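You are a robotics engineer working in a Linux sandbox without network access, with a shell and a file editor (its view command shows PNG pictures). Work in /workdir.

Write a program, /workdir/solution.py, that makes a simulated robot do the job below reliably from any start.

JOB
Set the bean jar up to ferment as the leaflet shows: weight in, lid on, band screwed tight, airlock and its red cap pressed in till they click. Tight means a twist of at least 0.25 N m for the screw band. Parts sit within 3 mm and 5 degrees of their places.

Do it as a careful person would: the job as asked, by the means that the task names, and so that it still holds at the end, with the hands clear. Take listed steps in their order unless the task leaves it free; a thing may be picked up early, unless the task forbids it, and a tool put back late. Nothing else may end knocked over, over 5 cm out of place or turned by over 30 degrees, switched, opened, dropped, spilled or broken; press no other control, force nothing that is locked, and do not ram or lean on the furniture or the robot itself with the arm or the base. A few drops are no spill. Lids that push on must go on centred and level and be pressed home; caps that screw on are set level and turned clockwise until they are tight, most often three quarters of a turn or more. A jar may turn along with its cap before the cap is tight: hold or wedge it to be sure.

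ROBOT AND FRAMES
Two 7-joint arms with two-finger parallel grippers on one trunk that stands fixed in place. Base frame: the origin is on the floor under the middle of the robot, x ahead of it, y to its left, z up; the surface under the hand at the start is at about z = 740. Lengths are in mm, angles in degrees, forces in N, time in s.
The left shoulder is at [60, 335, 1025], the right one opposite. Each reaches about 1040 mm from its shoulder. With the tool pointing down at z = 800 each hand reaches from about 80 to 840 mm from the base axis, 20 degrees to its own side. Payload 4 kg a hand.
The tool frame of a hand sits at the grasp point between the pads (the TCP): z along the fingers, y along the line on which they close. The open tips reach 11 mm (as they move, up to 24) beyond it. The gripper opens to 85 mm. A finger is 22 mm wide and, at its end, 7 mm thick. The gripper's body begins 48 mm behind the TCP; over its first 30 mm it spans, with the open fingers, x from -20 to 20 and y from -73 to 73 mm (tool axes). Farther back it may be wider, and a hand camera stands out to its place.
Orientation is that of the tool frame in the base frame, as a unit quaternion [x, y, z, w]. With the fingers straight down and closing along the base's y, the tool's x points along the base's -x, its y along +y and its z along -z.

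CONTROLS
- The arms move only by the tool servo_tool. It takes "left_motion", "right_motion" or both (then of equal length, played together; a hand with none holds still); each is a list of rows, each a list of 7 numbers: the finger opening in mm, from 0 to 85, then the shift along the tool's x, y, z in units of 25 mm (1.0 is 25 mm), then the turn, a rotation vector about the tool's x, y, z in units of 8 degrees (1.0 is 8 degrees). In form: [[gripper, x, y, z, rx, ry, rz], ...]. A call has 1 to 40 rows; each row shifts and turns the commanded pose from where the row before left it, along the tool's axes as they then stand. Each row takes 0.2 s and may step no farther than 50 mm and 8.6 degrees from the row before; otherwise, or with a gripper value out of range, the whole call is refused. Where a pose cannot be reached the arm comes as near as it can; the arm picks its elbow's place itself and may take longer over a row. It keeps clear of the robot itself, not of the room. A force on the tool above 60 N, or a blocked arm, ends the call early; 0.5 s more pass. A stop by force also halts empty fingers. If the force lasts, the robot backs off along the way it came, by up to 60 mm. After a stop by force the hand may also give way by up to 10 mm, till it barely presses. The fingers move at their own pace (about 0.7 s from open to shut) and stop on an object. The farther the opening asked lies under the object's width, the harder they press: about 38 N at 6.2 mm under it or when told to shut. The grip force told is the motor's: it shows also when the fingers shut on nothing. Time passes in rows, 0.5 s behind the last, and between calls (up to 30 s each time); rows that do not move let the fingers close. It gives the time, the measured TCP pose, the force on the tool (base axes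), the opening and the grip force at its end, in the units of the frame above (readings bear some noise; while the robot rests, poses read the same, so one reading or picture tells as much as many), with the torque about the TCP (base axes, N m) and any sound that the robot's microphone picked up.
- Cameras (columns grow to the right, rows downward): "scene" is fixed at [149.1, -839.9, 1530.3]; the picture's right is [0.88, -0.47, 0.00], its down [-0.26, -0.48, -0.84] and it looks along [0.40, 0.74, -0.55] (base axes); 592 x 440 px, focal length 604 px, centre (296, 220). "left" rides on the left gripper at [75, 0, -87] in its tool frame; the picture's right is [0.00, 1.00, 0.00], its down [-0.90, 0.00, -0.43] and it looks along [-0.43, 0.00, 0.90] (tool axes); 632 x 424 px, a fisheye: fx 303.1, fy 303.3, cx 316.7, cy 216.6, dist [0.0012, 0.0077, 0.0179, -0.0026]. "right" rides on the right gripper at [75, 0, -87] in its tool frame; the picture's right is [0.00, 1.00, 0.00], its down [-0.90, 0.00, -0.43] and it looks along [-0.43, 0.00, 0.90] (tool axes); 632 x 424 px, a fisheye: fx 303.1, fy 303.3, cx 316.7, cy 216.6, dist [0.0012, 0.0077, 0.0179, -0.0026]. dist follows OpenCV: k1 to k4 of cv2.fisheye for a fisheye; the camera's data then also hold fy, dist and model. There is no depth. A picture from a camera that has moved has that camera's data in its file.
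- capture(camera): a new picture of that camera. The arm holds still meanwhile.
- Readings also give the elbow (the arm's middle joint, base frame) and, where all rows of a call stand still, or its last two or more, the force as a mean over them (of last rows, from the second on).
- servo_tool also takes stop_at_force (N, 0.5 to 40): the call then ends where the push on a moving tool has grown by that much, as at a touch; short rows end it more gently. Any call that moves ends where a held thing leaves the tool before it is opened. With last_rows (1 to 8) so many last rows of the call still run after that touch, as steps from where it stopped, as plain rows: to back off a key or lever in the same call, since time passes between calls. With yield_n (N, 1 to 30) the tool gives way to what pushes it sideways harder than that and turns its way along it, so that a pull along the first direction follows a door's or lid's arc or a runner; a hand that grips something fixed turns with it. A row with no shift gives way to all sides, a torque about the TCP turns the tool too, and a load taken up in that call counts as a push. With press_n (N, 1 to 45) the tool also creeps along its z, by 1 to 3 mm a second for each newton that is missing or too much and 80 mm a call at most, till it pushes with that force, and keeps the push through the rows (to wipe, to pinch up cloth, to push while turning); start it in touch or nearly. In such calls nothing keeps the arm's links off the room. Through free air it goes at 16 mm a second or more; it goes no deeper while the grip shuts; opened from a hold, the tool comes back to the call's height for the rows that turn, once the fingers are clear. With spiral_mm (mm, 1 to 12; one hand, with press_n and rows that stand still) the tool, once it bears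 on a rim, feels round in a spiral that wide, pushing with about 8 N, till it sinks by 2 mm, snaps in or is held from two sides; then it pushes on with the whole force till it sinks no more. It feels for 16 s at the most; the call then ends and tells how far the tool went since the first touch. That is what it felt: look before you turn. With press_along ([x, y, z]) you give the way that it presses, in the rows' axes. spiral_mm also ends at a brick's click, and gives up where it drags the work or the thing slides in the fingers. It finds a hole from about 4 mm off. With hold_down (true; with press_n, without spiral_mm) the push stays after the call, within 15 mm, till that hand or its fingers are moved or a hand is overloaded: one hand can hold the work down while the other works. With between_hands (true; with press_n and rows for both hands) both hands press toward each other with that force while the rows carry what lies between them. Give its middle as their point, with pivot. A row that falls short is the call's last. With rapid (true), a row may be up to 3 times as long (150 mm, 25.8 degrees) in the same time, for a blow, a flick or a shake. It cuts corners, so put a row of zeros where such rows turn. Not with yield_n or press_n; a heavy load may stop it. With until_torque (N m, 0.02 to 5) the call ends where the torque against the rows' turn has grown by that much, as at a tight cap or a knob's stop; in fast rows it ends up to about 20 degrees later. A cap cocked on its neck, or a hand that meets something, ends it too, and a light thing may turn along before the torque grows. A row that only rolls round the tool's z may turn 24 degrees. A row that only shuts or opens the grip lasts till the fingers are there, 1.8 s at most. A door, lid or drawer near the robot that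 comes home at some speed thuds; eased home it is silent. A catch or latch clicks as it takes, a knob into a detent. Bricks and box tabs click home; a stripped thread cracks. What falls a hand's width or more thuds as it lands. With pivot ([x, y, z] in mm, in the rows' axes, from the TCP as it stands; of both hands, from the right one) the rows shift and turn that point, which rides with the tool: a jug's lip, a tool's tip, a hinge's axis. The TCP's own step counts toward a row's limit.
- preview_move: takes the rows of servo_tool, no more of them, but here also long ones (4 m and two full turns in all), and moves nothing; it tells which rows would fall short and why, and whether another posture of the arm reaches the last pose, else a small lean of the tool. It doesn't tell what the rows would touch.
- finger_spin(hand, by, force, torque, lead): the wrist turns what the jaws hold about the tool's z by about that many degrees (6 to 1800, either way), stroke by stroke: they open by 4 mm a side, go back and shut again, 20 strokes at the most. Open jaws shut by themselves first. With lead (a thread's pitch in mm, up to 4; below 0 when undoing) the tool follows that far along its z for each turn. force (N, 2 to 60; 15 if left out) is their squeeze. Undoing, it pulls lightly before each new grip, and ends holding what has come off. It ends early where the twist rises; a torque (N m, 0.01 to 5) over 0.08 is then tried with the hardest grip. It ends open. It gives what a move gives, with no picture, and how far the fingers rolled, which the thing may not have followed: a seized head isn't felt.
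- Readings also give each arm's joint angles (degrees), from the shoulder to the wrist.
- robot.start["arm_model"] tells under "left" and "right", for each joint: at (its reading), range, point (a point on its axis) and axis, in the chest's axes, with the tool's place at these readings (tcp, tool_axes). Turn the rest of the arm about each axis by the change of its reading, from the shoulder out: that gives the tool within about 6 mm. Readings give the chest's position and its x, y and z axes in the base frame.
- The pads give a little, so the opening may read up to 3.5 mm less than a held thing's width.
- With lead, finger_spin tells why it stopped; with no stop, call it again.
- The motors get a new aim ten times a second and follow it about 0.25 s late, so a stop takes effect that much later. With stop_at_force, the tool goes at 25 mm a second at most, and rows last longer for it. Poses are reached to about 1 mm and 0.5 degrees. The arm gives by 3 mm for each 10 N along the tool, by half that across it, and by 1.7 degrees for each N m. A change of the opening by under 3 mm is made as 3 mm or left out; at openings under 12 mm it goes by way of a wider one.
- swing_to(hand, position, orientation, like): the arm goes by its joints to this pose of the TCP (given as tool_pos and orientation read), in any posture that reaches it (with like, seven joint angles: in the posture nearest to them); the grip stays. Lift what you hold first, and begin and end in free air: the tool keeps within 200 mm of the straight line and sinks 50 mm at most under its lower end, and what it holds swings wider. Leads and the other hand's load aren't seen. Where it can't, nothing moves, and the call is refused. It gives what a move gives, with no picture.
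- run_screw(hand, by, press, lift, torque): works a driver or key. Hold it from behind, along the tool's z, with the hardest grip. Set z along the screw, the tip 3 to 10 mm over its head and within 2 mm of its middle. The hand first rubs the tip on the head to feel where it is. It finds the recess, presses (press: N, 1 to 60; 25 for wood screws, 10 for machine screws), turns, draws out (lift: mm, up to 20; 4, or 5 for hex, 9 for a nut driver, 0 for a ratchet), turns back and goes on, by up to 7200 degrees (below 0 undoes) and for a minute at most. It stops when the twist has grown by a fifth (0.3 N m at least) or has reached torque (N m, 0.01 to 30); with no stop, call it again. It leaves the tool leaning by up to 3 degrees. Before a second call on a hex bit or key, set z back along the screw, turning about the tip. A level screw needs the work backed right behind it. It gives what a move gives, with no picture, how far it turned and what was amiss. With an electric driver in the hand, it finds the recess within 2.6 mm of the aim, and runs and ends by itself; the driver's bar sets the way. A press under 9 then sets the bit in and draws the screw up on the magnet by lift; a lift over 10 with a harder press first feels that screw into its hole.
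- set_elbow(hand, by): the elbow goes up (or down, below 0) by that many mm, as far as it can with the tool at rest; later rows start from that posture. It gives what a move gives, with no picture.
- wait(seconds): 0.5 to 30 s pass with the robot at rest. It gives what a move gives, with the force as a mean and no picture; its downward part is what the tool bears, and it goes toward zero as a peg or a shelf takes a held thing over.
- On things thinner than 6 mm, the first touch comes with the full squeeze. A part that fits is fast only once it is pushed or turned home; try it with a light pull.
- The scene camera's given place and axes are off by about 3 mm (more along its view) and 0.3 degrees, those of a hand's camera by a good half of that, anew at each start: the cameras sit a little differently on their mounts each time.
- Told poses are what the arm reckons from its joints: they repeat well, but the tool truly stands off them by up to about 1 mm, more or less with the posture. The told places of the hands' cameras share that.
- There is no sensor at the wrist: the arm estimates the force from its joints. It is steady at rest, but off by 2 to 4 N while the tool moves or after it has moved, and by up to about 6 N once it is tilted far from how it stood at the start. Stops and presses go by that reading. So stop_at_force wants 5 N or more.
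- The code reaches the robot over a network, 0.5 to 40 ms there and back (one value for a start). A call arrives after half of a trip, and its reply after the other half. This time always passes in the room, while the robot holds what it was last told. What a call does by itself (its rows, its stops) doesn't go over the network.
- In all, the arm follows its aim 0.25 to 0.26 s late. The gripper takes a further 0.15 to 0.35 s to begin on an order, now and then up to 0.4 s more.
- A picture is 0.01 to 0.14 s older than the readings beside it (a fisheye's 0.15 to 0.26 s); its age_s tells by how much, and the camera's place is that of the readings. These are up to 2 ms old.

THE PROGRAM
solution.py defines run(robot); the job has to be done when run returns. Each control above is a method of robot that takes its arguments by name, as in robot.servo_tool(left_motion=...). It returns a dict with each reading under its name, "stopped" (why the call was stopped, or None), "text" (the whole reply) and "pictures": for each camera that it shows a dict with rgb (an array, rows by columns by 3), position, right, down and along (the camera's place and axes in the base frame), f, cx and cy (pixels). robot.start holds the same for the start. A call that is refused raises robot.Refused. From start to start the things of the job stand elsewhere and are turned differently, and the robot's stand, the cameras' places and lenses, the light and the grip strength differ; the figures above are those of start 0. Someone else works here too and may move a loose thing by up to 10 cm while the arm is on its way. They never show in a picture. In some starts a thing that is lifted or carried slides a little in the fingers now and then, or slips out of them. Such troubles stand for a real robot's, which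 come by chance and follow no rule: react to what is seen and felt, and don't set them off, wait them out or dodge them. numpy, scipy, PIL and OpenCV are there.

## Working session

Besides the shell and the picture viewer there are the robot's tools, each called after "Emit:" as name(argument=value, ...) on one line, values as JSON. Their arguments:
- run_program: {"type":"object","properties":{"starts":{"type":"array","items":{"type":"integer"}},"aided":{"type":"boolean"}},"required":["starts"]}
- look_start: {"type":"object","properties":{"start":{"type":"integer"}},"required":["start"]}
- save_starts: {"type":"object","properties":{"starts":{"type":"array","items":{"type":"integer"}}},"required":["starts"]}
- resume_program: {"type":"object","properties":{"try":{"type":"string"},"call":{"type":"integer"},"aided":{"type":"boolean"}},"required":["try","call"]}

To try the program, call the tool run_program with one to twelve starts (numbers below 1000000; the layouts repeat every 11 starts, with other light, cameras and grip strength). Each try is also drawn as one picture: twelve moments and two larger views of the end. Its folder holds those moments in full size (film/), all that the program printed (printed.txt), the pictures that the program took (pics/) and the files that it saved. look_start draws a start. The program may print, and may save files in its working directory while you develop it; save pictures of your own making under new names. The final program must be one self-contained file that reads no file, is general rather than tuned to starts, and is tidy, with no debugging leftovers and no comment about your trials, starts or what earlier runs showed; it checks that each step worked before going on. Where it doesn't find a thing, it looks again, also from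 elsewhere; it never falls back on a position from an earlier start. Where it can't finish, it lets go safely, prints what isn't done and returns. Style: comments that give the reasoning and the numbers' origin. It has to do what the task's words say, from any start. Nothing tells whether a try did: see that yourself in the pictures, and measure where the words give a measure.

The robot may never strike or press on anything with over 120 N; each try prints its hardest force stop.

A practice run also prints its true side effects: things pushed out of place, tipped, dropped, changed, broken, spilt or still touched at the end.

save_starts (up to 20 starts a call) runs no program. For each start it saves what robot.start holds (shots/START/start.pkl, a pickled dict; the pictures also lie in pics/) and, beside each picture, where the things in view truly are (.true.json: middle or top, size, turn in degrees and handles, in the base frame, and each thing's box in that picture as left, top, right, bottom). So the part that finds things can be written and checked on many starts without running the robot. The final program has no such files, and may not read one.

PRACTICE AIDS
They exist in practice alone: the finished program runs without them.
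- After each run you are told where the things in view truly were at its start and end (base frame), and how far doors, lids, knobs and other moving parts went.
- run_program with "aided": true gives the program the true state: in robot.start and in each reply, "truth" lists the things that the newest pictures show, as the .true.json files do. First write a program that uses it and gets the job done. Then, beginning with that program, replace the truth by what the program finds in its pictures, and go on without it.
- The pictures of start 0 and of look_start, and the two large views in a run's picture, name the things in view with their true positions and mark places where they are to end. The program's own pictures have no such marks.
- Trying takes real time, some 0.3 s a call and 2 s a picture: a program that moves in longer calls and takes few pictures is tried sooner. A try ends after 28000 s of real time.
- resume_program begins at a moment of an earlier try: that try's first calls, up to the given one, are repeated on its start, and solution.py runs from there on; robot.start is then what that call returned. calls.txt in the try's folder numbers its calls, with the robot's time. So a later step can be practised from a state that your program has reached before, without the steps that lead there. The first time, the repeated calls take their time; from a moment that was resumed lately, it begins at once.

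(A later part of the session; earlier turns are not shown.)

```bash
cd /workdir && cat src/b_see.py
```

```text
# ---------------------------------------------------------------- pictures

class View:
    """A hand camera's picture. hands holds (position, rotation, opening) of each
    hand at that moment, the camera's own first."""

    def __init__(self, picture, hands, mount_error, cast):
        self.picture, self.hands = picture, hands
        self.axes = np.array([picture[key] for key in ("right", "down", "along")], float)
        self.eye = np.array(picture["position"], float) + hands[0][1] @ mount_error
        self.rgb = cv2.GaussianBlur(picture["rgb"].astype(np.float32), (0, 0), 0.6)
        self.cast = self.table_colour() if cast is None else cast
        self.colours = self.classify()

    def project(self, points):
        x, y, z = np.moveaxis((points - self.eye) @ self.axes.T, -1, 0)
        r = np.hypot(x, y) + 1e-9
        t = np.minimum(np.arctan2(r, z), 1.4)
        p = self.picture
        scale = t * np.polyval([*p["dist"][::-1], 1], t * t) / r
        return np.stack([p["cx"] + p["f"] * scale * x, p["cy"] + p["fy"] * scale * y], -1)

    def read(self, image, points):
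        """The image's values at a two-dimensional array of points."""
        return cv2.remap(image, self.project(points).astype(np.float32), None, cv2.INTER_LINEAR)

    def sees(self, points, margin=1.5):
        """Which points lie in the picture and not behind a hand."""
        pixels = self.project(points)
        rows, columns = self.rgb.shape[:2]
        # The lens leaves the corners black from 63 degrees off its axis on.
        seen = ((pixels > 4) & (pixels < [columns - 5, rows - 5])).all(-1)
        seen &= unit(points - self.eye) @ self.axes[2] > 0.5
        for i, (position, rotation, opening) in enumerate(self.hands):
            eye = (self.eye - position) @ rotation
            slope = 1 / ((points[seen] - self.eye) @ rotation + 1e-9)
            free = np.ones(len(slope), bool)
            for low, high in hand_boxes(opening)[:None if i else -1]:
                a, b = (low - margin - eye) * slope, (high + margin - eye) * slope
                enter, leave = np.minimum(a, b).max(1), np.maximum(a, b).min(1)
                free &= (enter > np.minimum(leave, 1)) | (leave < 0)
            seen[seen] = free
        return seen

    def table_colour(self):
        """The logarithm of the table's median colour, which gives the camera's cast."""
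        x, y = np.mgrid[300:800:15, -400:400:15]
        points = np.stack([x, y, np.full(x.shape, TABLE)], -1)
        return np.log(np.median(self.read(self.rgb, points)[self.sees(points)], 0) + 4)

    def classify(self):
        """How much each pixel looks like each material, from 0 to 1. The bounds lie
        between the materials' measured colours, all taken relative to the table:
        (red, blue) is (-0.25, 0) for a board, (-0.18, 0.15) for white and grey,
        (0, -0.35) for the band, (-0.3, -0.15) and darker for the beans."""
        log = np.log(self.rgb + 4) - self.cast.astype(np.float32)
        red, blue, light = log[..., 0] - log[..., 1], log[..., 2] - log[..., 1], log.mean(-1)
        dark = ramp(light, -0.6, -1.0)
        colours = {
            "dark": dark,
            "blue": ramp(blue - red, 0.5, 0.75),
            "red": ramp(red, 0.3, 0.55),
            "green": ramp(red, -0.12, -0.2) * ramp(blue, 0.05, -0.05) * ramp(light, 0.3, 0.05),
            "board": ramp(red, -0.14, -0.2) * ramp(np.abs(blue), 0.11, 0.07) * ramp(light, -0.1, 0.1),
            "pale": (ramp(blue, 0.05, 0.11) * ramp(red, -0.06, -0.12) * ramp(blue - red, 0.6, 0.45)
                     * ramp(light, -0.4, 0.1)),
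            # Where the band mirrors a lamp it is plain white.
            "gold": np.maximum(ramp(blue, -0.12, -0.25) * ramp(red, -0.25, -0.15) * ramp(red, 0.5, 0.3),
                               ramp(self.rgb[..., :2].min(-1), 220, 238)),
        }
        return {name: image.astype(np.float32) for name, image in colours.items()}


# ---------------------------------------------------------------- fitting a shape

STEP = 0.5                                  # pixels between samples across an edge
OFFSETS = np.arange(-48, 49) * STEP


def edge_strength(view, points, across):
    """Along a line across each edge point: how strong an edge lies at each offset
    (0 to 1), the gradient itself, the lines, and the size of a pixel there."""
    pixel = np.linalg.norm(points - view.eye, axis=1) / view.picture["f"]
    lines = points[:, None] + (across * pixel[:, None])[:, None] * OFFSETS[:, None]
    rgb = view.read(view.rgb, lines)
    gradient = np.linalg.norm(gaussian_filter1d(rgb, 1.4, axis=1, order=1), axis=2) / STEP
    relative = gradient / (rgb.mean(2) + 25)
    return relative / (relative + 0.06), gradient, lines, pixel


def peak_offsets(score, gradient, width):
    """For each line the best edge within width pixels: its offset and score."""
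    peak = np.zeros(score.shape, bool)
    peak[:, 1:-1] = (gradient[:, 1:-1] > gradient[:, :-2]) & (gradient[:, 1:-1] >= gradient[:, 2:])
    score = score * peak * (np.abs(OFFSETS) <= width)
    best = np.clip((score * np.exp(-(OFFSETS / width) ** 2)).argmax(1), 1, len(OFFSETS) - 2)
    rows = np.arange(len(best))
    a, b, c = (gradient[rows, best + k] for k in (-1, 0, 1))
    vertex = np.clip(0.5 * (a - c) / np.minimum(a - 2 * b + c, -1e-6), -1, 1)
    return OFFSETS[best] + STEP * vertex, score[rows, best]


Evidence = namedtuple("Evidence", "score step gradient motion contrast view")


def evidence(shape, pose, views):
    """What the views show across the edges that the shape would have at this pose.
    motion tells by how many pixels each edge moves for a shift (3 numbers, mm)
    and a tilt (2 numbers, radians, toward the x and y of the shape's frame)."""
    frame = frame_of(pose.axis)
    found = []
    for number, view in enumerate(views):
        points, across, dark, contrast = shape.edges((view.eye - pose.centre) @ frame)
        arms, across = points @ frame.T, across @ frame.T
        seen = view.sees(pose.centre + arms)
        if seen.sum() < 10:
            continue
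        arms, across, dark, contrast = arms[seen], across[seen], dark[seen], contrast[seen]
        score, gradient, lines, pixel = edge_strength(view, pose.centre + arms, across)
        step = np.zeros_like(score)
        if shape.colour:
            # A true edge has the part's colour just inside it and, where it is
            # an outline, not just outside.
            own = np.where(dark[:, None], view.read(view.colours["dark"], lines),
                           view.read(view.colours[shape.colour], lines))
            near, wide = uniform_filter1d(own, 5, axis=1), uniform_filter1d(own, 12, axis=1)
            score = score * (0.2 + 0.8 * np.roll(near, 5, 1))
            score *= np.where(contrast[:, None], 1 - 0.8 * np.roll(near, -5, 1), 0.4)
            step = (np.roll(wide, 6, 1) - np.roll(wide, -6, 1)) * contrast[:, None]
            step[:, :6] = step[:, -6:] = 0
        twist = np.cross(arms, across)
        motion = np.column_stack([across, twist @ frame[:, 1], -twist @ frame[:, 0]]) / pixel[:, None]
        found.append((score, step, gradient, motion, contrast, np.full(len(score), number)))
    return Evidence(*(np.concatenate(column) for column in zip(*found))) if found else None


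def moved(pose, change):
    return Pose(pose.centre + change[:3], unit(pose.axis + frame_of(pose.axis)[:, :2] @ change[3:]))


Fit = namedtuple("Fit", "centre axis support")


def fit(shape, guess, views, shift, tilt, axes=np.eye(3)):
    """The pose near guess at which the shape's edges match the views. shift (mm) and
    tilt (degrees) are how far off the guess may be along each of the axes (columns).
    support is the share of the outline that is found, in the worst of the views."""
    spread = (axes * np.square(shift)) @ axes.T
    sway = (axes * np.square(np.radians(tilt))) @ axes.T
    random = np.random.default_rng(0)
    pose, covariance = Pose(guess.centre, guess.axis), None

    def belief(pose):
        """The guess as covariance and mean of a change to this pose."""
        sideways = frame_of(pose.axis)[:, :2]
        matrix = np.zeros((5, 5))
        matrix[:3, :3], matrix[3:, 3:] = spread, sideways.T @ sway @ sideways
        return matrix, np.r_[guess.centre - pose.centre, guess.axis @ sideways]

    # Coarse to fine: try many poses against blurred edges and close in on the best,
    # since the nearest edge is often a shadow's or the background's.
    for blur in (3, 2.5, 2, 1.5, 1, 0.7):
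        seen = evidence(shape, pose, views)
        if seen is None:
            return Fit(*pose, 0.0)
        prior, mean = belief(pose)
        if covariance is None:
            covariance = prior
        table = gaussian_filter1d(seen.score, blur / STEP, axis=1) * np.sqrt(blur) + 0.5 * seen.step
        table[:, [0, -1]] = 0
        changes = random.multivariate_normal(np.zeros(5), covariance, 1500)
        cells = np.clip(np.rint((changes @ seen.motion.T - OFFSETS[0]) / STEP), 0, len(OFFSETS) - 1)
        total = table[np.arange(len(table)), cells.astype(int)].sum(1) / max(seen.contrast.sum(), 20)
        total -= 0.004 * np.sum((changes - mean) @ np.linalg.inv(prior) * (changes - mean), 1)
        best = changes[np.argsort(total)[-30:]]
        before = frame_of(pose.axis)[:, :2]
        pose = moved(pose, best.mean(0))
        carry = np.eye(5)
        carry[3:, 3:] = frame_of(pose.axis)[:, :2].T @ before
        covariance = carry @ (1.5 * np.cov(best.T) + 0.1 * covariance) @ carry.T
    # Then least squares on the edges' exact places. Neighbouring points err alike,
    # so eight of them count as one measurement of half a pixel.
    for width in (3, 2.5, 2, 2):
        seen = evidence(shape, pose, views)
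        if seen is None:
            return Fit(*pose, 0.0)
        offset, score = peak_offsets(seen.score, seen.gradient, width)
        prior, mean = belief(pose)
        stiffness, change = np.linalg.inv(prior), np.zeros(5)
        for _ in range(4):
            weight = score / (1 + ((offset - seen.motion @ change) / 0.7) ** 2) / (8 * 0.5 ** 2)
            weighted = seen.motion.T * weight
            change = np.linalg.solve(weighted @ seen.motion + stiffness, weighted @ offset + stiffness @ mean)
        pose = moved(pose, change)
    match = (np.abs(offset - seen.motion @ change) < 1.2) & (score > 0.15)
    shares = [match[seen.contrast & (seen.view == k)].sum() / max(20, np.sum(seen.contrast & (seen.view == k)))
              for k in range(len(views))]
    return Fit(*pose, float(min(shares)))


# Straight edges of a finger pad that its own camera sees, each from one end to the
# other as (x, distance out from the pad's face, distance back from the tip), and
# the direction from its dark to its bright side: the rubber's tip and far side,
# then both long sides and the rear end of the grey strip behind the rubber.
PAD_EDGES = [((-6, 0, 0.3), (6, 0, 0.3), (0, 0, 1)),
             ((-10.65, 0, 6), (-10.65, 0, 28), (-1, 0, 0)),
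             ((11, 1.65, 6), (11, 1.65, 32), (0, 1, 0)),
             ((11, 6.8, 13), (11, 6.8, 32), (0, -1, 0)),
             ((11, 2.8, 37.5), (11, 5.3, 37.5), (0, 0, 1))]


def mount_error(view):
    """How far the camera sits from where it is said to, in the tool frame, told
    from where the open fingers show; None if they are not made out."""
    position, rotation, opening = view.hands[0]
    lines = [(np.linspace(a, b, int(norm(vec(*a) - b) / 1.5) + 3), vec(*a) - b, bright)
             for a, b, bright in PAD_EDGES]
    points, across = [], []
    for side in (1, -1):
        for line, along, bright in lines:
            at = position + ((line * [1, 1, -1] + [0, opening / 2, tip_reach(opening)]) * [1, side, 1]) @ rotation.T
            normal = unit(np.cross(rotation @ (along * [1, side, -1]), view.eye - at))
            points.append(at)
            across.append(normal * np.sign(normal @ rotation @ (vec(*bright) * [1, side, 1]))[:, None])
    points, across = np.vstack(points), np.vstack(across)
    shift = np.zeros(3)
    for first in (True, False, False):
        score, gradient, samples, pixel = edge_strength(view, points + shift, across)
        score *= np.gradient(view.read(view.rgb, samples).sum(2), axis=1) > 0
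        motion = across / pixel[:, None]
        if first:
            changes = np.mgrid[-7:7.1:0.5, -7:7.1:0.5, -7:7.1:0.5].reshape(3, -1).T
            cells = np.clip(np.rint((changes @ motion.T - OFFSETS[0]) / STEP), 0, len(OFFSETS) - 1)
            shift = changes[score[np.arange(len(score)), cells.astype(np.int16)].sum(1).argmax()]
            continue
        offset, score = peak_offsets(score, gradient, 2.5)
        weighted = motion.T * score / (1 + (offset / 0.7) ** 2)
        shift = shift + np.linalg.solve(weighted @ motion + 0.1 * np.eye(3), weighted @ offset)
    return -shift @ rotation if np.mean((np.abs(offset) < 1) & (score > 0.2)) > 0.6 else None


# ---------------------------------------------------------------- finding things

CELL = 2.5                                  # mm a cell in a plan of the table
PAD = 24                                    # cells from a pattern's middle to its edge
WHOLE_TABLE = (vec(210, -650), vec(1000, 650))
KERNEL_X, KERNEL_Y = np.mgrid[-PAD:PAD + 1, -PAD:PAD + 1] * CELL


def ring(inner, outer):
    r = np.hypot(KERNEL_X, KERNEL_Y)
    return (r >= inner) & (r <= outer)


def lying_airlock(azimuth):
    """The pattern of an airlock whose cup points to this azimuth."""
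    x, y, _ = heading(azimuth)
    along, aside = KERNEL_X * x + KERNEL_Y * y, np.abs(KERNEL_Y * x - KERNEL_X * y)
    outside = aside - np.interp(along, [-47, -30, -16, -8, 47], [4, 6, 8, 16, 16])
    body = (np.abs(along) < 43) & (outside < -2)
    border = (np.abs(along) < 58) & (outside < 14) & ((np.abs(along) > 51) | (outside > 4))
    return [("pale", 16, body & (along > -8), 0.75), ("pale", 16, body & (along <= -8), 0.35),
            ("pale", 16, border, -1.2), ("dark", 16, body, -1)]


# How each thing looks from above, for each way that its axis may point: terms of
# (colour, height over the boards, area, weight) that add up to about 1 on a match.
PATTERNS = {
    WEIGHT: [(UP, [("blue", 8, ring(0, 18), 1), ("blue", 8, ring(32, 42), -1)])],
    LID: [(UP, [("pale", 9, ring(15, 23), 0.85), ("dark", 14, ring(0, 10), 0.35), ("pale", 9, ring(33, 43), -1)])],
    BAND: [(UP, [("gold", 14, ring(22, 29), 1.1), ("gold", 14, ring(10, 16), -0.6), ("gold", 14, ring(40, 48), -1)])],
    CAP: [(UP, [("red", 10, ring(0, 15), 1), ("red", 10, ring(27, 37), -1), ("gold", 10, ring(27, 37), -1)])],
    AIRLOCK: [(heading(azimuth), lying_airlock(azimuth)) for azimuth in range(0, 360, 12)],
    BEANS: [(UP, [("green", 85, ring(0, 24), 0.6), ("green", 45, ring(0, 24), 0.4), ("green", 5, ring(0, 22), 0.3)])],
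    PEG: [(UP, [("dark", 20, ring(0, 4), 0.8), ("board", 20, ring(7, 10), 0.2), ("board", 0, ring(25, 35), 0.2),
                ("pale", 0, ring(7, 25), -0.5), ("dark", 20, ring(8, 13), -0.8)])],
}


def around(place, reach):
    return place[:2] - reach, place[:2] + reach


class Plan:
    """What some views show of an area of the table, laid out as seen from above.
    jar is where the jar stands, if it is in the way rather than looked for."""

    def __init__(self, views, area=WHOLE_TABLE, jar=None):
        self.views, self.jar, self.layers = views, jar, {}
        low, high = area[0] - PAD * CELL, area[1] + PAD * CELL
        x, y = np.mgrid[low[0]:high[0]:CELL, low[1]:high[1]:CELL]
        self.ground = np.stack([x, y, np.full(x.shape, BOARD)], -1)
        self.paper = {}
        for view in views:
            # The leaflet shows every part again. It is where half of a 90 mm square
            # is white; the lid, the largest white part, fills a quarter of one.
            white, seen = (cv2.blur(layer, (36, 36)) for layer in self.lay_out(view, "pale", 0))
            self.paper[view] = white > 0.45 * seen + 0.05

    def lay_out(self, view, colour, height):
        """A colour's share at each cell of a level plane, and whether the cell is seen."""
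        grid = self.ground + height * UP
        coarse = grid[::2, ::2]
        seen = view.sees(coarse, 4)
        if self.jar is not None:
            for z in np.arange(TABLE + 20, min(TABLE + 240, view.eye[2]), 20):
                passing = view.eye + (coarse - view.eye) * (view.eye[2] - z) / (view.eye[2] - BOARD - height)
                seen &= np.linalg.norm((passing - self.jar)[..., :2], axis=-1) > (34 if z < TABLE + 150 else 21)
        seen = seen.repeat(2, 0).repeat(2, 1)[:len(grid), :grid.shape[1]].astype(np.float32)
        return view.read(view.colours[colour], grid) * seen, seen

    def layer(self, view, colour, height):
        if (view, colour, height) not in self.layers:
            self.layers[view, colour, height] = self.lay_out(view, colour, height)
        return self.layers[view, colour, height]

    def find(self, shape, not_at=()):
        """Roughly where the thing lies, and how well it matches there, over all views."""
        allowed = np.zeros(self.ground.shape[:2], bool)
        allowed[PAD:-PAD, PAD:-PAD] = True
        for place in not_at:
            allowed &= np.linalg.norm((self.ground - place)[..., :2], axis=-1) > 30
        off_paper = {view: 1 - cv2.dilate(paper.astype(np.float32), np.ones((7, 7)))
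                     for view, paper in self.paper.items()}
        best = None
        for axis, terms in PATTERNS[shape]:
            total, count = 0, 0.15
            for view in self.views:
                score, trust = 0, None
                for colour, height, mask, weight in terms:
                    kernel = (mask / mask.sum()).astype(np.float32)
                    share, seen = (cv2.filter2D(layer, -1, kernel) for layer in self.layer(view, colour, height))
                    score = score + weight * share / (seen + 0.02)
                    if trust is None:
                        trust = ramp(seen, 0.4, 0.9) * off_paper[view]
                total, count = total + score * trust, count + trust
            score = 1.15 * total / count * allowed
            cell = np.unravel_index(score.argmax(), score.shape)
            if best is None or score[cell] > best.support:
                rise = shape.radius if shape is AIRLOCK else shape.height / 2
                foot = TABLE if shape is BEANS else BOARD
                best = Fit(vec(*self.ground[cell][:2], foot + rise), axis, float(score[cell]))
        return best

    def boards(self):
        """Points on the boards. They are convex, which fills in what parts and shadows hide."""
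        share, seen = np.sum([self.layer(view, "board", 0) for view in self.views], 0)
        mask = cv2.morphologyEx((share > 0.5 * seen + 0.1).astype(np.uint8), cv2.MORPH_OPEN, np.ones((5, 5)))
        filled = np.zeros_like(mask)
        for contour in cv2.findContours(mask, cv2.RETR_EXTERNAL, cv2.CHAIN_APPROX_SIMPLE)[0]:
            cv2.fillConvexPoly(filled, cv2.convexHull(contour), 1)
        return self.ground[::2, ::2][filled[::2, ::2] > 0]

    def leaflet(self):
        """Points on the leaflet, which leans back from its foot by 0.73 mm a mm up to 265 mm."""
        paper = np.any(list(self.paper.values()), 0)
        columns = [(paper[:, j].argmax(), j) for j in range(0, paper.shape[1], 4) if paper[:, j].any()]
        foot = np.array([self.ground[cell] - [8, 0, 8] for cell in columns]).reshape(-1, 3)
        # White nearer than the boards' middle is the robot's own arm.
        return np.vstack([foot[foot[:, 0] > 700] + [0.73 * rise, 0, rise] for rise in range(0, 270, 10)])
```

```bash
cd /workdir && cat src/c_arm.py
```

```text
# ---------------------------------------------------------------- the arms

UPPER_ARM, FOREARM, WRIST_TO_TCP = 420.8, 314.4, 309.0
REACH = UPPER_ARM + FOREARM - 14            # shoulder to wrist, short of a stretched elbow


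class Chain:
    """An arm's kinematics, from the robot's own model of it."""

    def __init__(self, model, chest, chest_axes):
        self.at, self.range = np.array(model["at"], float), np.array(model["range"], float)
        self.points = chest + np.array(model["point"], float) @ chest_axes
        self.axes = unit(np.array(model["axis"], float) @ chest_axes)
        self.tcp = chest + np.array(model["tcp"], float) @ chest_axes
        self.tool = Rotation.from_matrix((np.array(model["tool_axes"], float) @ chest_axes).T).as_matrix()
        self.shoulder = self.points[1]
        self.roll_sign = np.sign(self.axes[6] @ self.tool[:, 2])

    def forward(self, joints):
        """The tool's pose, and a point and the axis of each joint."""
        turns = Rotation.from_rotvec(self.axes * np.radians(joints - self.at)[:, None]).as_matrix()
        rotation, origin, points, axes = np.eye(3), np.zeros(3), np.empty((7, 3)), np.empty((7, 3))
        for i in range(7):
            points[i], axes[i] = rotation @ self.points[i] + origin, rotation @ self.axes[i]
            rotation = rotation @ turns[i]
            origin = points[i] - rotation @ self.points[i]
        return rotation @ self.tcp + origin, rotation @ self.tool, points, axes

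    def stretch(self, position, rotation):
        return norm(position - WRIST_TO_TCP * rotation[:, 2] - self.shoulder)

    def elbow(self, position, rotation):
        """The elbow's place when it is 15 degrees off its highest, well clear of the table."""
        line = position - WRIST_TO_TCP * rotation[:, 2] - self.shoulder
        along = (UPPER_ARM ** 2 - FOREARM ** 2 + norm(line) ** 2) / (2 * norm(line))
        line = unit(line)
        out = turn(line, -15 * np.sign(self.shoulder[1])) @ unit(UP - line * line[2])
        return self.shoulder + along * line + np.sqrt(max(UPPER_ARM ** 2 - along ** 2, 0)) * out

    def posture(self, position, rotation):
        """Joint angles for the pose with that elbow, or None. Of the two ways to bend
        the wrist, the one that leaves its rolling joints more room is taken."""
        if not 255 < self.stretch(position, rotation) < REACH + 4:
            return None
        elbow, joints = self.elbow(position, rotation), vec(0, 40, -15, 100, 0, 30, 0)
        for _ in range(80):
            at, facing, points, axes = self.forward(joints)
            side = unit(np.cross(points[5] - points[1], points[3] - points[1]))
            error = np.r_[position - at, 300 * Rotation.from_matrix(rotation @ facing.T).as_rotvec(),
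                          side @ (elbow - points[3])]
            if np.abs(error).max() < 0.5:
                ways = [(way + 180) % 360 - 180
                        for way in (joints, joints * [1, 1, 1, 1, 1, -1, 1] + [0, 0, 0, 0, 180, 0, 180])]
                joints = min(ways, key=lambda way: max(abs(way[4]) + 40, abs(way[6])))
                return joints if abs(joints[5]) < self.range[5, 1] - 3 else None
            jacobian = np.vstack([np.cross(axes, at - points).T, 300 * axes.T,
                                  np.cross(axes, points[3] - points) @ side * (np.arange(7) < 3)])
            change = np.degrees(jacobian.T @ np.linalg.solve(jacobian @ jacobian.T + 100 * np.eye(7), error))
            joints = joints + change * min(1, 25 / np.abs(change).max())
        return None


class Arm:
    """One arm with its hand and camera. position, rotation and opening are what it was
    last told; rows add to these, not to the measured pose."""

    def __init__(self, robot, readings, side):
        self.robot, self.readings, self.side = robot, readings, side
        self.chain = Chain(robot.start["arm_model"][side], np.array(readings["chest position"], float),
                           np.array(readings["chest axes"], float))
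        self.outward = float(np.sign(self.chain.shoulder[1]))
        self.position, self.rotation, _ = self.measured()
        self.opening = 85.0
        self.mount_error, self.cast, self.other = np.zeros(3), None, None
        self.load = None                    # (shape, its pose in the tool frame) of what is held
        self.clicked = False

    def reading(self, name):
        return np.array(self.readings[f"{self.side}_{name}"], float)

    def measured(self):
        return (self.reading("tool_pos"), Rotation.from_quat(self.reading("orientation")).as_matrix(),
                float(self.reading("gripper_width")))

    def call(self, control, **arguments):
        try:
            reply = getattr(self.robot, control)(**arguments)
        except self.robot.Refused as refusal:
            raise Trouble(f"the robot refused a move of the {self.side} arm: {refusal}") from None
        self.readings.update(reply)
        self.clicked |= any(word in str(reply.get("heard")) for word in ("snap", "click"))
        return reply

    def take_over(self):
        """After a call that ended on its own, the arm is told to be where it is."""
        self.position, self.rotation, _ = self.measured()

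    def look(self):
        # A picture is up to 0.26 s old, so the arm has to have been at rest that long.
        self.call("wait", seconds=0.5)
        picture = self.call("capture", camera=self.side)["pictures"][self.side]
        return View(picture, [self.measured(), self.other.measured()], self.mount_error, self.cast)

    def within_reach(self, position, rotation):
        """The position, drawn level toward the shoulder as far as it has to be."""
        while self.chain.stretch(position, rotation) > REACH:
            inward = (self.chain.shoulder - position + WRIST_TO_TCP * rotation[:, 2]) * FLAT
            if norm(inward) < 10:
                break
            position = position + 3 * unit(inward)
        return position

    def roll_to(self, position, rotation):
        """How far to roll about the tool's z on the way to this pose: the way round
        that keeps the last joint within its range."""
        leaned = turn_onto(self.rotation[:, 2], rotation[:, 2]) @ self.rotation
        roll = azimuth_of(leaned.T @ rotation[:, 0])
        goal = self.chain.posture(position, rotation) if abs(roll) > 20 else None
        if goal is None:
            return roll
        now = self.reading("joint angles")
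        last = (goal[6] + (0 if goal[5] * now[5] > 0 else 180) + 180) % 360 - 180
        wanted = self.chain.roll_sign * (last - now[6])
        return min((roll, roll - 360, roll + 360), key=lambda way: abs(way - wanted))

    def course(self, corners, rotation, step=40.0):
        """Poses a row apart through the corners, with the turn spread over the level
        part of the way. A row may turn 8.6 degrees."""
        lean_axis = np.cross(self.rotation[:, 2], rotation[:, 2])
        lean, roll = angle(self.rotation[:, 2], rotation[:, 2]), self.roll_to(corners[-1], rotation)
        corners = [self.position, *corners]
        legs = np.diff(corners, axis=0)
        shares = np.linalg.norm(legs * FLAT, axis=1) + 1e-3 * np.linalg.norm(legs, axis=1) + 1e-9
        shares /= shares.sum()
        poses, done = [], 0.0
        for corner, leg, share in zip(corners, legs, shares):
            rows = int(max(norm(leg) / step, share * np.hypot(lean, roll) / 7.5) + 0.999) or 1
            for part in np.arange(1, rows + 1) / rows:
                t = done + share * part
                facing = turn(lean_axis, lean * t) @ self.rotation @ turn(UP, roll * t)
                poses.append((corner + leg * part, facing))
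            done += share
        return poses

    def follow(self, poses, touch=None, pressing=False):
        """Runs through the poses. With touch (N) it ends at a contact and tells whether it did."""
        for first in range(0, len(poses), 40):
            rows = []
            for position, rotation in poses[first:first + 40]:
                shift = (position - self.position) @ self.rotation / 25
                twist = Rotation.from_matrix(self.rotation.T @ rotation).as_rotvec(degrees=True) / 8
                rows.append([float(value) for value in (self.opening, *shift, *twist)])
                self.position, self.rotation = position, rotation
            arguments = {f"{self.side}_motion": rows, **({"stop_at_force": touch} if touch else {})}
            try:
                stopped = self.call("servo_tool", **arguments)["stopped"]
            except Trouble:
                self.take_over()
                raise
            if stopped:
                self.take_over()
                if touch and "force" in stopped:
                    return True
                raise Trouble(f"the {self.side} arm was stopped: {stopped}")
        # At 3 mm for 10 N, a push just short of a touch leaves the tool that far behind.
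        position, rotation, _ = self.measured()
        off = norm(position - self.position) > 6 or angle(rotation[:, 2], self.rotation[:, 2]) > 4
        if off and not pressing:
            self.take_over()
            if not touch:
                raise Trouble(f"the {self.side} arm did not get where it was sent")
        return off

    def move(self, position, rotation=None, step=40.0, **options):
        return self.follow(self.course([position], self.rotation if rotation is None else rotation, step), **options)

    def shift(self, by, step=20.0, **options):
        return self.move(self.position + by, step=step, **options)

    def fingers(self, opening):
        """Opens or shuts the hand and gives the width that it came to."""
        self.opening = float(min(opening, 85))
        if opening > 0:
            self.load = None
        self.follow([(self.position, self.rotation)], pressing=True)
        return self.measured()[2]

    def swing(self, position, rotation):
        """To the pose by the joints. Between fingers down and fingers level, rows would
        let the elbow sink onto the table."""
        joints = self.chain.posture(position, rotation)
        if joints is None:
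            raise Trouble(f"the {self.side} arm has no posture for its next step")
        reply = self.call("swing_to", hand=self.side, position=position.tolist(), like=joints.tolist(),
                          orientation=Rotation.from_matrix(rotation).as_quat().tolist())
        self.take_over()
        if reply["stopped"] or norm(self.position - position) > 8:
            raise Trouble(f"the {self.side} arm was stopped in a swing: {reply['stopped']}")

    def mind_elbow(self):
        """Rows let the elbow wander round the line from shoulder to wrist; this brings it back up."""
        sag = self.chain.elbow(self.position, self.rotation)[2] - self.reading("elbow")[2]
        if sag > 40:
            self.call("set_elbow", hand=self.side, by=float(sag))

    def is_level(self):
        return self.rotation[2, 2] > -0.45

    def holding(self):
        """The pose of what is held, in the base frame."""
        position, rotation, _ = self.measured()
        return Pose(position + rotation @ self.load[1].centre, rotation @ self.load[1].axis)

    def hold(self, shape, pose):
        position, rotation, _ = self.measured()
        self.load = shape, Pose((pose.centre - position) @ rotation, pose.axis @ rotation)

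    def cloud(self):
        position, rotation, opening = self.measured()
        return position + box_points(hand_boxes(opening)) @ rotation.T


def clearance(boxes, position, rotation, points):
    """How near the boxes of a hand at this pose come to any of the points (60 at most)."""
    local = (points - position) @ rotation
    local = local[((local > boxes[:, 0].min(0) - 60) & (local < boxes[:, 1].max(0) + 60)).all(1)]
    if not len(local):
        return 60.0
    outside = np.maximum(boxes[:, :1] - local, local - boxes[:, 1:])
    gaps = np.linalg.norm(np.maximum(outside, 0), axis=2) + np.minimum(outside.max(2), 0)
    return float(min(gaps.min(), 60.0))


def lowest(boxes, position, rotation):
    """The height of the lowest corner of the boxes."""
    return position[2] + (boxes * rotation[2]).min(1).sum(1).min()
```

```bash
cd /workdir && cat dev/lab.py dev/util.py dev/t4.py dev/t1.py; cat dev/xlib.py; cat dev/e11.py dev/e12.py dev/e10.py
```

```text
import sys; sys.path.insert(0,'/workdir/dev')
from util import *
for f in sorted(glob.glob('/workdir/src/[a-c]_*.py')): exec(compile(open(f).read(),f,'exec'))
np.set_printoptions(precision=2,suppress=True,linewidth=200)
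def hands_of(r,cam): return [(A(r[h+'_tool_pos'],float),Rot.from_quat(r[h+'_orientation']).as_matrix(),r[h+'_gripper_width']) for h in (cam,'left' if cam=='right' else 'right')]
_st={}
def start(n):
    if n not in _st: _st[n]=pickle.load(open('/workdir/shots/%d/start.pkl'%n,'rb'))
    return _st[n]
def sview(n,cam,err=np.zeros(3)): s=start(n); return View(s['pictures'][cam],hands_of(s,cam),err,None)
def oview(pat,n=9,err=np.zeros(3)):
    f=sorted(glob.glob('/workdir/runs/'+pat+'*'))[0]; d=pickle.load(open(f,'rb')); cam=f.split('/')[-1].split('_')[1]
    v=View(d['pic'],hands_of(d['read'],cam),err,sview(n,cam).cast); v.truth={t['name']:t for t in d['truth'] or []}; return v
def draw(v,items,size=None,z=3,label=''):
    im=np.ascontiguousarray(v.picture['rgb'][...,::-1]); sh,po=items[0]
    c=v.project(po.centre); size=size or 75
    x0,y0=int(c[0]-size),int(c[1]-size)
    im=cv2.warpAffine(im,np.float32([[z,0,-z*x0],[0,z,-z*y0]]),(int(2*size*z),int(2*size*z)),flags=cv2.INTER_CUBIC)
    for sh,po in items:
        F=frame_of(po.axis); p,ac,dk,ct=sh.edges((v.eye-po.centre)@F); P=po.centre+p@F.T; ok=v.sees(P)
        for q,k in zip((v.project(P[ok])-[x0,y0])*z,ct[ok]): cv2.circle(im,(int(round(q[0])),int(round(q[1]))),1,(0,255,255) if k else (255,0,255),-1)
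    cv2.putText(im,label,(4,14),0,.45,(0,255,0),1)
    return im
import pickle, glob, numpy as np, cv2, sys
sys.path.insert(0,'/workdir')
from mont import mont
from scipy.spatial.transform import Rotation as Rot
A=np.array
def load(pat): return pickle.load(open(sorted(glob.glob(pat))[0],'rb'))
def proj(p,X):
    X=np.asarray(X,float); C=np.stack([p['right'],p['down'],p['along']]); q=(X-p['position'])@C.T
    if p.get('model')=='fisheye':
        r=np.hypot(q[...,0],q[...,1])+1e-9; t=np.arctan2(r,q[...,2]); k=p['dist']; d=t*(1+k[0]*t**2+k[1]*t**4+k[2]*t**6+k[3]*t**8)
        return np.stack([p['cx']+p['f']*d*q[...,0]/r,p['cy']+p['fy']*d*q[...,1]/r],-1)
    return np.stack([p['cx']+p['f']*q[...,0]/q[...,2],p['cy']+p['f']*q[...,1]/q[...,2]],-1)
def rect(p,o,u,v,ur,vr,s=4,grid=10,gamma=1.0):
    """picture on the plane o+a*u+b*v, with a grid in mm; b grows upward"""
    a=np.arange(ur[0],ur[1],1/s); b=np.arange(vr[1],vr[0],-1/s)
    X=A(o,float)+a[None,:,None]*A(u,float)+b[:,None,None]*A(v,float)
    m=proj(p,X).astype(np.float32)
    im=cv2.remap(np.ascontiguousarray(p['rgb'][...,::-1]),m[...,0],m[...,1],cv2.INTER_CUBIC)
    im=(255*(im/255.)**gamma).astype(np.uint8)
    if grid:
        for g in range(int(np.ceil(ur[0]/grid))*grid,int(ur[1]),grid):
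            xx=int((g-ur[0])*s); cv2.putText(im,str(g),(xx-8,12),0,.35,(0,255,255),1)
            for g2 in range(int(np.ceil(vr[0]/grid))*grid,int(vr[1]),grid):
                yy=int((vr[1]-g2)*s); cv2.circle(im,(xx,yy),1,(0,255,255),-1)
        for g2 in range(int(np.ceil(vr[0]/grid))*grid,int(vr[1]),grid):
            cv2.putText(im,str(g2),(0,int((vr[1]-g2)*s)+4),0,.35,(0,255,255),1)
    return im
import json
def truth0(n):
    T={}
    for cam in('scene','left','right'):
        for t in json.load(open('/workdir/shots/%d/pics/000_%s.true.json'%(n,cam)))['things']: T[t['name']]=t
    return T
from lab import *
import time
NM={WEIGHT:'pickle weight',LID:'vented lid',BAND:'screw band',CAP:'airlock cap',AIRLOCK:'airlock',BEANS:'bean jar',PEG:None}
for n in range(int(sys.argv[1]),int(sys.argv[2])):
    V=[sview(n,c) for c in('left','right')]; V=[sview(n,c,mount_error(v)) for c,v in zip(('left','right'),V)]; T=truth0(n); out=[]; t=time.time()
    for sh,nm in NM.items():
        DEBUG.clear(); f=find(sh,V); S=np.max(DEBUG,0); g=plan_grid(WHOLE_TABLE,0)[:S.shape[0],:S.shape[1]]
        c=A(T[nm]['centre']) if nm else f.centre
        d=np.hypot(g[...,0]-c[0],g[...,1]-c[1]); e=norm((f.centre-c)[:2])
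        out.append('%s %3d %.2f/%.2f'%(sh.name[:3],e,S[d<15].max(),S[d>50].max())+('!' if e>15 else ' '))
    print('%2d'%n,*out,round(time.time()-t,1))
from lab import *
import time
ims=[]
for pat,sh,name in [('013*/x03',WEIGHT,'pickle weight'),('013*/x09',LID,'vented lid'),('013*/x15',BAND,'screw band'),('015*/x03',CAP,'airlock cap'),('013*/x04',WEIGHT,'pickle weight'),('013*/x10',LID,'vented lid'),('013*/x16',BAND,'screw band'),('013*/x14',LID,'vented lid'),('013*/x21',BAND,'screw band'),('014*/x04',AIRLOCK,'airlock'),('013*/x01',JAR,'bean jar'),('015*/x05',CAP,'airlock cap')]:
    v=oview(pat); c=A(v.truth[name]['centre'],float); t=time.time()
    f=fit(sh,Pose(c+[2,-2,1],unit(A([.05,.1,1])) if sh is not JAR else UP),[v],[4,4,3],[10,10,10] if sh is not JAR else [.3]*3)
    print(pat,name,f.centre-c,f.axis,round(f.support,2),round(time.time()-t,2))
    ims.append(draw(v,[(sh,f)],size=100 if sh is not JAR else 200,z=2 if sh is not JAR else 1,label=pat))
mont(ims,'/workdir/view/a.png',4,1)
import numpy as np, cv2, pickle, time
from scipy.spatial.transform import Rotation as Rot
A=np.array
def unit(v): v=A(v,float); return v/np.linalg.norm(v)
def rot(axis,deg): return Rot.from_rotvec(unit(axis)*np.radians(deg)).as_matrix()
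DOWN=np.diag([-1.,1,-1])
def down(yaw=0,pitch=0): return rot([0,0,1],yaw)@rot([0,1,0],-pitch)@DOWN
class X:
    def __init__(s,robot):
        s.r=robot; s.last=robot.start; s.n=0
        s.grip={h:min(85.,robot.start[h+'_gripper_width']) for h in('left','right')}
        s.truth={}
        s.note(robot.start)
    def note(s,o):
        s.last={**s.last,**o}
        t=o.get('truth')
        if t:
            if isinstance(t,dict): t=t.get('things',t)
            for k in t: s.truth[k['name']]=k
        return o
    def pose(s,h): return A(s.last[h+'_tool_pos'],float),Rot.from_quat(s.last[h+'_orientation']).as_matrix()
    def rows(s,h,p1,R1,step=40,turn=8,n=None,frm=None):
        p0,R0=frm or s.pose(h); p1=A(p1,float)
        rv=Rot.from_matrix(R0.T@R1).as_rotvec()
        n=n or max(1,int(np.ceil(max(np.linalg.norm(p1-p0)/step,np.degrees(np.linalg.norm(rv))/turn))))
        out=[]
        for i in range(n):
            R=R0@Rot.from_rotvec(rv*i/n).as_matrix()
            out.append([float(s.grip[h]),*map(float,R.T@(p1-p0)/n/25),*map(float,np.degrees(rv)/n/8)])
        return out
    def servo(s,h,rows,**k):
        for i in range(0,len(rows),40):
            o=s.note(s.r.servo_tool(**{h+'_motion':rows[i:i+40]},**k))
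            if o['stopped']: break
        s.show(h,o)
        return o
    def show(s,h,o,tag=''):
        print(tag,h,'t',o.get('time'),'pos',o[h+'_tool_pos'],'F',o[h+'_contact_force'],'T',o[h+'_ft_torque'],'w',o[h+'_gripper_width'],o[h+'_grasp_force'],'J',[int(j) for j in o[h+'_joint angles']],(o['stopped'] or '')[:110], {k:v for k,v in o.items() if not k.startswith(('left','right','chest','stopped')) and k not in('text','time','pictures','truth')} or '')
    def go(s,h,p,R=None,step=40,turn=8,**k):
        if R is None: R=s.pose(h)[1]
        o=s.servo(h,s.rows(h,p,R,step,turn),**k)
        q,Q=s.pose(h); e=np.linalg.norm(q-p); a=np.degrees(Rot.from_matrix(Q.T@R).magnitude())
        if (e>3 or a>1.5) and not o['stopped']: print('   off',np.round(q-p,1),round(a,2))
        if (e>10 or a>5) and not k: print(o['text']); raise SystemExit
        return o
    def fingers(s,h,w,n=2):
        s.grip[h]=w
        return s.servo(h,[[float(w),0,0,0,0,0,0]]*n)
    def cap(s,c,tag=''):
        o=s.note(s.r.capture(camera=c)); p=o['pictures'][c]
        pickle.dump(dict(pic=p,truth=o.get('truth'),read={k:v for k,v in s.last.items() if k not in('pictures','text','truth')}),open('x%02d_%s_%s.pkl'%(s.n,c,tag),'wb')); s.n+=1
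        return p
    def P(s,*ns):
        for n in ns: t=s.truth[n]; print('    TRUE',n,t['centre'],t['yaw'],t['tilt'],t['foot_top_z'])
    def T(s,n): return A(s.truth[n]['centre'],float)
CAM=A([75.,0,-87]); ALONG=unit([-.43,0,.9])
def view(target,dist,R):
    return A(target,float)-R@(CAM+ALONG*dist)
def ori(az,pitch,yaw):
    """tool z leaning by pitch toward azimuth az, after a yaw about the vertical"""
    a=np.radians(az)
    return rot([np.sin(a),-np.cos(a),0],pitch)@rot([0,0,1],yaw)@DOWN
def tip(w): return 24.3-57.15+np.sqrt(57.15**2-(w/2-5.85)**2)
_show=X.show
X.quiet=False
X.show=lambda s,*a,**k: None if s.quiet else _show(s,*a,**k)
def scan(x,h,c,R,z0,z1,ds,dirs):
    for d in dirs:
        for e in ds:
            p=A([c[0],c[1],0.])+e*A(d,float)
            x.quiet=True
            x.go(h,p+[0,0,z0],R,step=5); x.go(h,p+[0,0,z0],R,step=5); f0=A(x.last[h+'_contact_force'])
            o=x.go(h,p+[0,0,z1],R,step=2,stop_at_force=7)
            print('  scan',np.round(d,1),e,'stop',np.round(x.pose(h)[0]-p,1).tolist(),'dF',np.round(A(o[h+'_contact_force'])-f0,1),bool(o['stopped']),o.get('heard'))
            q=x.pose(h)[0]; x.go(h,[q[0],q[1],z0],R,step=5,stop_at_force=40)
    x.quiet=False

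def push(x,h,R,lim=50):
    z0=x.pose(h)[0][2]; n=0
    for i in range(22):
        o=x.note(x.r.servo_tool(**{h+'_motion':[[x.grip[h],0,0,.08,0,0,0]]})); n+=1
        print('  push',n*2,o[h+'_tool_pos'],o[h+'_contact_force'],o[h+'_gripper_width'],o.get('heard'),o['stopped'])
        if o.get('heard') or o[h+'_contact_force'][2]>lim: break
    o=x.servo(h,[[x.grip[h],0,0,-.08,0,0,0]]*(n+3))
def run(robot):
    x=X(robot); Z=A([0,0,1.]); x.grip={'left':85,'right':60}
    x.go('left',[400,200,1080],ori(-55,30,-55)); 
    h='right'; x.fingers(h,60,1); p,R=x.pose(h); x.go(h,p-70*R[:,2]+10*Z,R,step=20); x.go(h,p-100*R[:,2]+60*Z,R)
    J=A([500,-37.5,0.]); R=ori(0,0,-160)
    swing(x,h,[500,-200,1050],R); x.go(h,J+1050*Z,R); x.cap(h,'top'); x.go(h,J+1020*Z,R); x.cap(h,'top'); x.P('airlock')
    x.fingers(h,22,1); x.go(h,J+1008*Z,R); x.go(h,J+985*Z,R,step=2,stop_at_force=6); x.P('airlock')
    push(x,h,R); x.go(h,J+1020*Z,R); x.fingers(h,85,1); x.cap(h,'top'); x.P('airlock','bean jar')
    t=A([662,-168,755.]); g=A([t[0],t[1],751+tip(38)])
    x.go(h,[600,-150,1020],R); x.go(h,g+150*Z,R); x.grip[h]=65
    x.go(h,g+60*Z,R); x.cap(h,'cap'); x.go(h,g,R,step=15); x.cap(h,'cap'); x.fingers(h,0,1); x.go(h,g+60*Z,R,step=15); x.cap(h,'held'); x.P('airlock cap')
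    x.go(h,[620,-150,1030],R); 
    x.go(h,J+1040*Z,R); x.cap(h,'pre'); x.go(h,J+1020*Z,R); x.cap(h,'pre');x.P('airlock','airlock cap'); x.go(h,J+1000*Z,R,step=10); x.cap(h,'pre'); x.P('airlock','airlock cap')
    scan(x,h,J,R,1000,980,(-4,-3,-2,-1,0,1,2,3,4),([1,0,0],[0,1,0]))
    x.cap(h,'pre'); x.P('airlock','airlock cap')
    c=x.pose(h)[0]+(x.T('airlock')-x.T('airlock cap'))*[1,1,0]; x.go(h,c,R,step=5)
    x.go(h,c-25*Z,R,step=2,stop_at_force=10); x.cap(h,'on'); x.P('airlock','airlock cap')
    x.fingers(h,55,1); x.go(h,[c[0],c[1],1020],R,step=10); x.cap(h,'on'); x.P('airlock','airlock cap')
    x.fingers(h,14,1); x.go(h,[c[0],c[1],1005],R); x.go(h,[c[0],c[1],985],R,step=2,stop_at_force=6)
    push(x,h,R); x.go(h,J+1030*Z,R); x.fingers(h,85,1); x.cap(h,'top'); x.P('airlock','airlock cap','bean jar')
_show=X.show
X.quiet=False
X.show=lambda s,*a,**k: None if s.quiet else _show(s,*a,**k)
def scan(x,h,c,R,z0,z1,ds,dirs):
    for d in dirs:
        for e in ds:
            p=A([c[0],c[1],0.])+e*A(d,float)
            x.quiet=True
            x.go(h,p+[0,0,z0],R,step=5); x.go(h,p+[0,0,z0],R,step=5); f0=A(x.last[h+'_contact_force'])
            o=x.go(h,p+[0,0,z1],R,step=2,stop_at_force=7)
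            print('  scan',np.round(d,1),e,'stop',np.round(x.pose(h)[0]-p,1).tolist(),'dF',np.round(A(o[h+'_contact_force'])-f0,1),bool(o['stopped']),o.get('heard'))
            q=x.pose(h)[0]; x.go(h,[q[0],q[1],z0],R,step=5,stop_at_force=40)
    x.quiet=False

def push(x,h,R,lim=50):
    z0=x.pose(h)[0][2]; n=0
    for i in range(22):
        o=x.note(x.r.servo_tool(**{h+'_motion':[[x.grip[h],0,0,.08,0,0,0]]})); n+=1
        print('  push',n*2,o[h+'_tool_pos'],o[h+'_contact_force'],o[h+'_gripper_width'],o.get('heard'),o['stopped'])
        if o.get('heard') or o[h+'_contact_force'][2]>lim: break
    o=x.servo(h,[[x.grip[h],0,0,-.08,0,0,0]]*(n+3))

def run(robot):
    x=X(robot); Z=A([0,0,1.]); x.grip={'left':85,'right':60}
    def chk(): x.cap('scene'); x.P('airlock','bean jar'); print(x.last['right_tool_pos'],x.last['right_gripper_width'])
    chk()
    x.go('left',[400,200,1080],ori(-55,30,-55)); chk()
    h='right'; x.fingers(h,60,1); chk(); p,R=x.pose(h); x.go(h,p-70*R[:,2]+10*Z,R,step=20); chk(); x.go(h,p-100*R[:,2]+60*Z,R); chk()
    J=A([500,-37.5,0.]); R=ori(0,0,-160)
    swing(x,h,[500,-200,1050],R); chk()
_show=X.show
X.quiet=False
X.show=lambda s,*a,**k: None if s.quiet else _show(s,*a,**k)
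def scan(x,h,c,R,z0,z1,ds,dirs):
    for d in dirs:
        for e in ds:
            p=A([c[0],c[1],0.])+e*A(d,float)
            x.quiet=True
            x.go(h,p+[0,0,z0],R,step=5); x.go(h,p+[0,0,z0],R,step=5); f0=A(x.last[h+'_contact_force'])
            o=x.go(h,p+[0,0,z1],R,step=2,stop_at_force=7)
            print('  scan',np.round(d,1),e,'stop',np.round(x.pose(h)[0]-p,1).tolist(),'dF',np.round(A(o[h+'_contact_force'])-f0,1),bool(o['stopped']),o.get('heard'))
            q=x.pose(h)[0]; x.go(h,[q[0],q[1],z0],R,step=5,stop_at_force=40)
    x.quiet=False
def run(robot):
    x=X(robot); Z=A([0,0,1.]); x.grip={'left':85,'right':0}
    x.go('left',[480,150,1050]); 
    h='right'; x.fingers(h,85,1); p,R=x.pose(h); x.go(h,p-70*R[:,2]+10*Z,R,step=20); x.go(h,p-70*R[:,2]+140*Z,R)
    J=A([500,-38,0.])
    Rl=ori(-55,55,-55); swing(x,'left',view(J+935*Z,250,Rl),Rl)
    t=A([575,-249,764.]); d=A([np.cos(np.radians(124)),np.sin(np.radians(124)),0]); R=ori(0,0,124)
    g=t-15*d; g[2]=775
    swing(x,h,g+150*Z,R); x.grip[h]=60
    x.go(h,g+70*Z,R); x.cap(h,'air'); x.go(h,g,R,step=15); x.cap(h,'air'); x.fingers(h,0,1); x.go(h,g+60*Z,R,step=15); x.cap(h,'held'); x.P('airlock')
    x.go(h,[520,-230,900],R)
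    az=70; R=ori(az,90,az+180); u=R[:,2]
    g=J-11*u+(892+61.5+10)*Z
    swing(x,h,g+10*Z-70*u,R); x.cap(h,'pre'); x.go(h,g+10*Z,R,step=15);  x.go(h,g,R,step=15); x.cap(h,'pre'); x.cap('left','pre'); x.P('airlock','vented lid')
    c=g+(x.T('vented lid')-x.T('airlock'))*[1,1,0]
    scan(x,h,c,R,960,936,(-4,-3,-2,-1,0,1,2,3,4),(u,R[:,1]))
    x.cap('left','pre'); x.P('airlock','vented lid')
    c=x.pose(h)[0]+(x.T('vented lid')-x.T('airlock'))*[1,1,0]; x.go(h,c,R,step=5); x.cap(h,'pre'); x.cap('left','pre'); x.P('airlock','vented lid')
    x.go(h,c-30*Z,R,step=2,stop_at_force=7); x.cap(h,'in'); x.cap('left','in'); x.P('airlock','vented lid')
    x.fingers(h,45,3); x.cap(h,'open'); x.cap('left','open'); x.P('airlock','vented lid')
    x.note(robot.wait(seconds=5)); x.cap('left','open'); x.P('airlock','vented lid')
```

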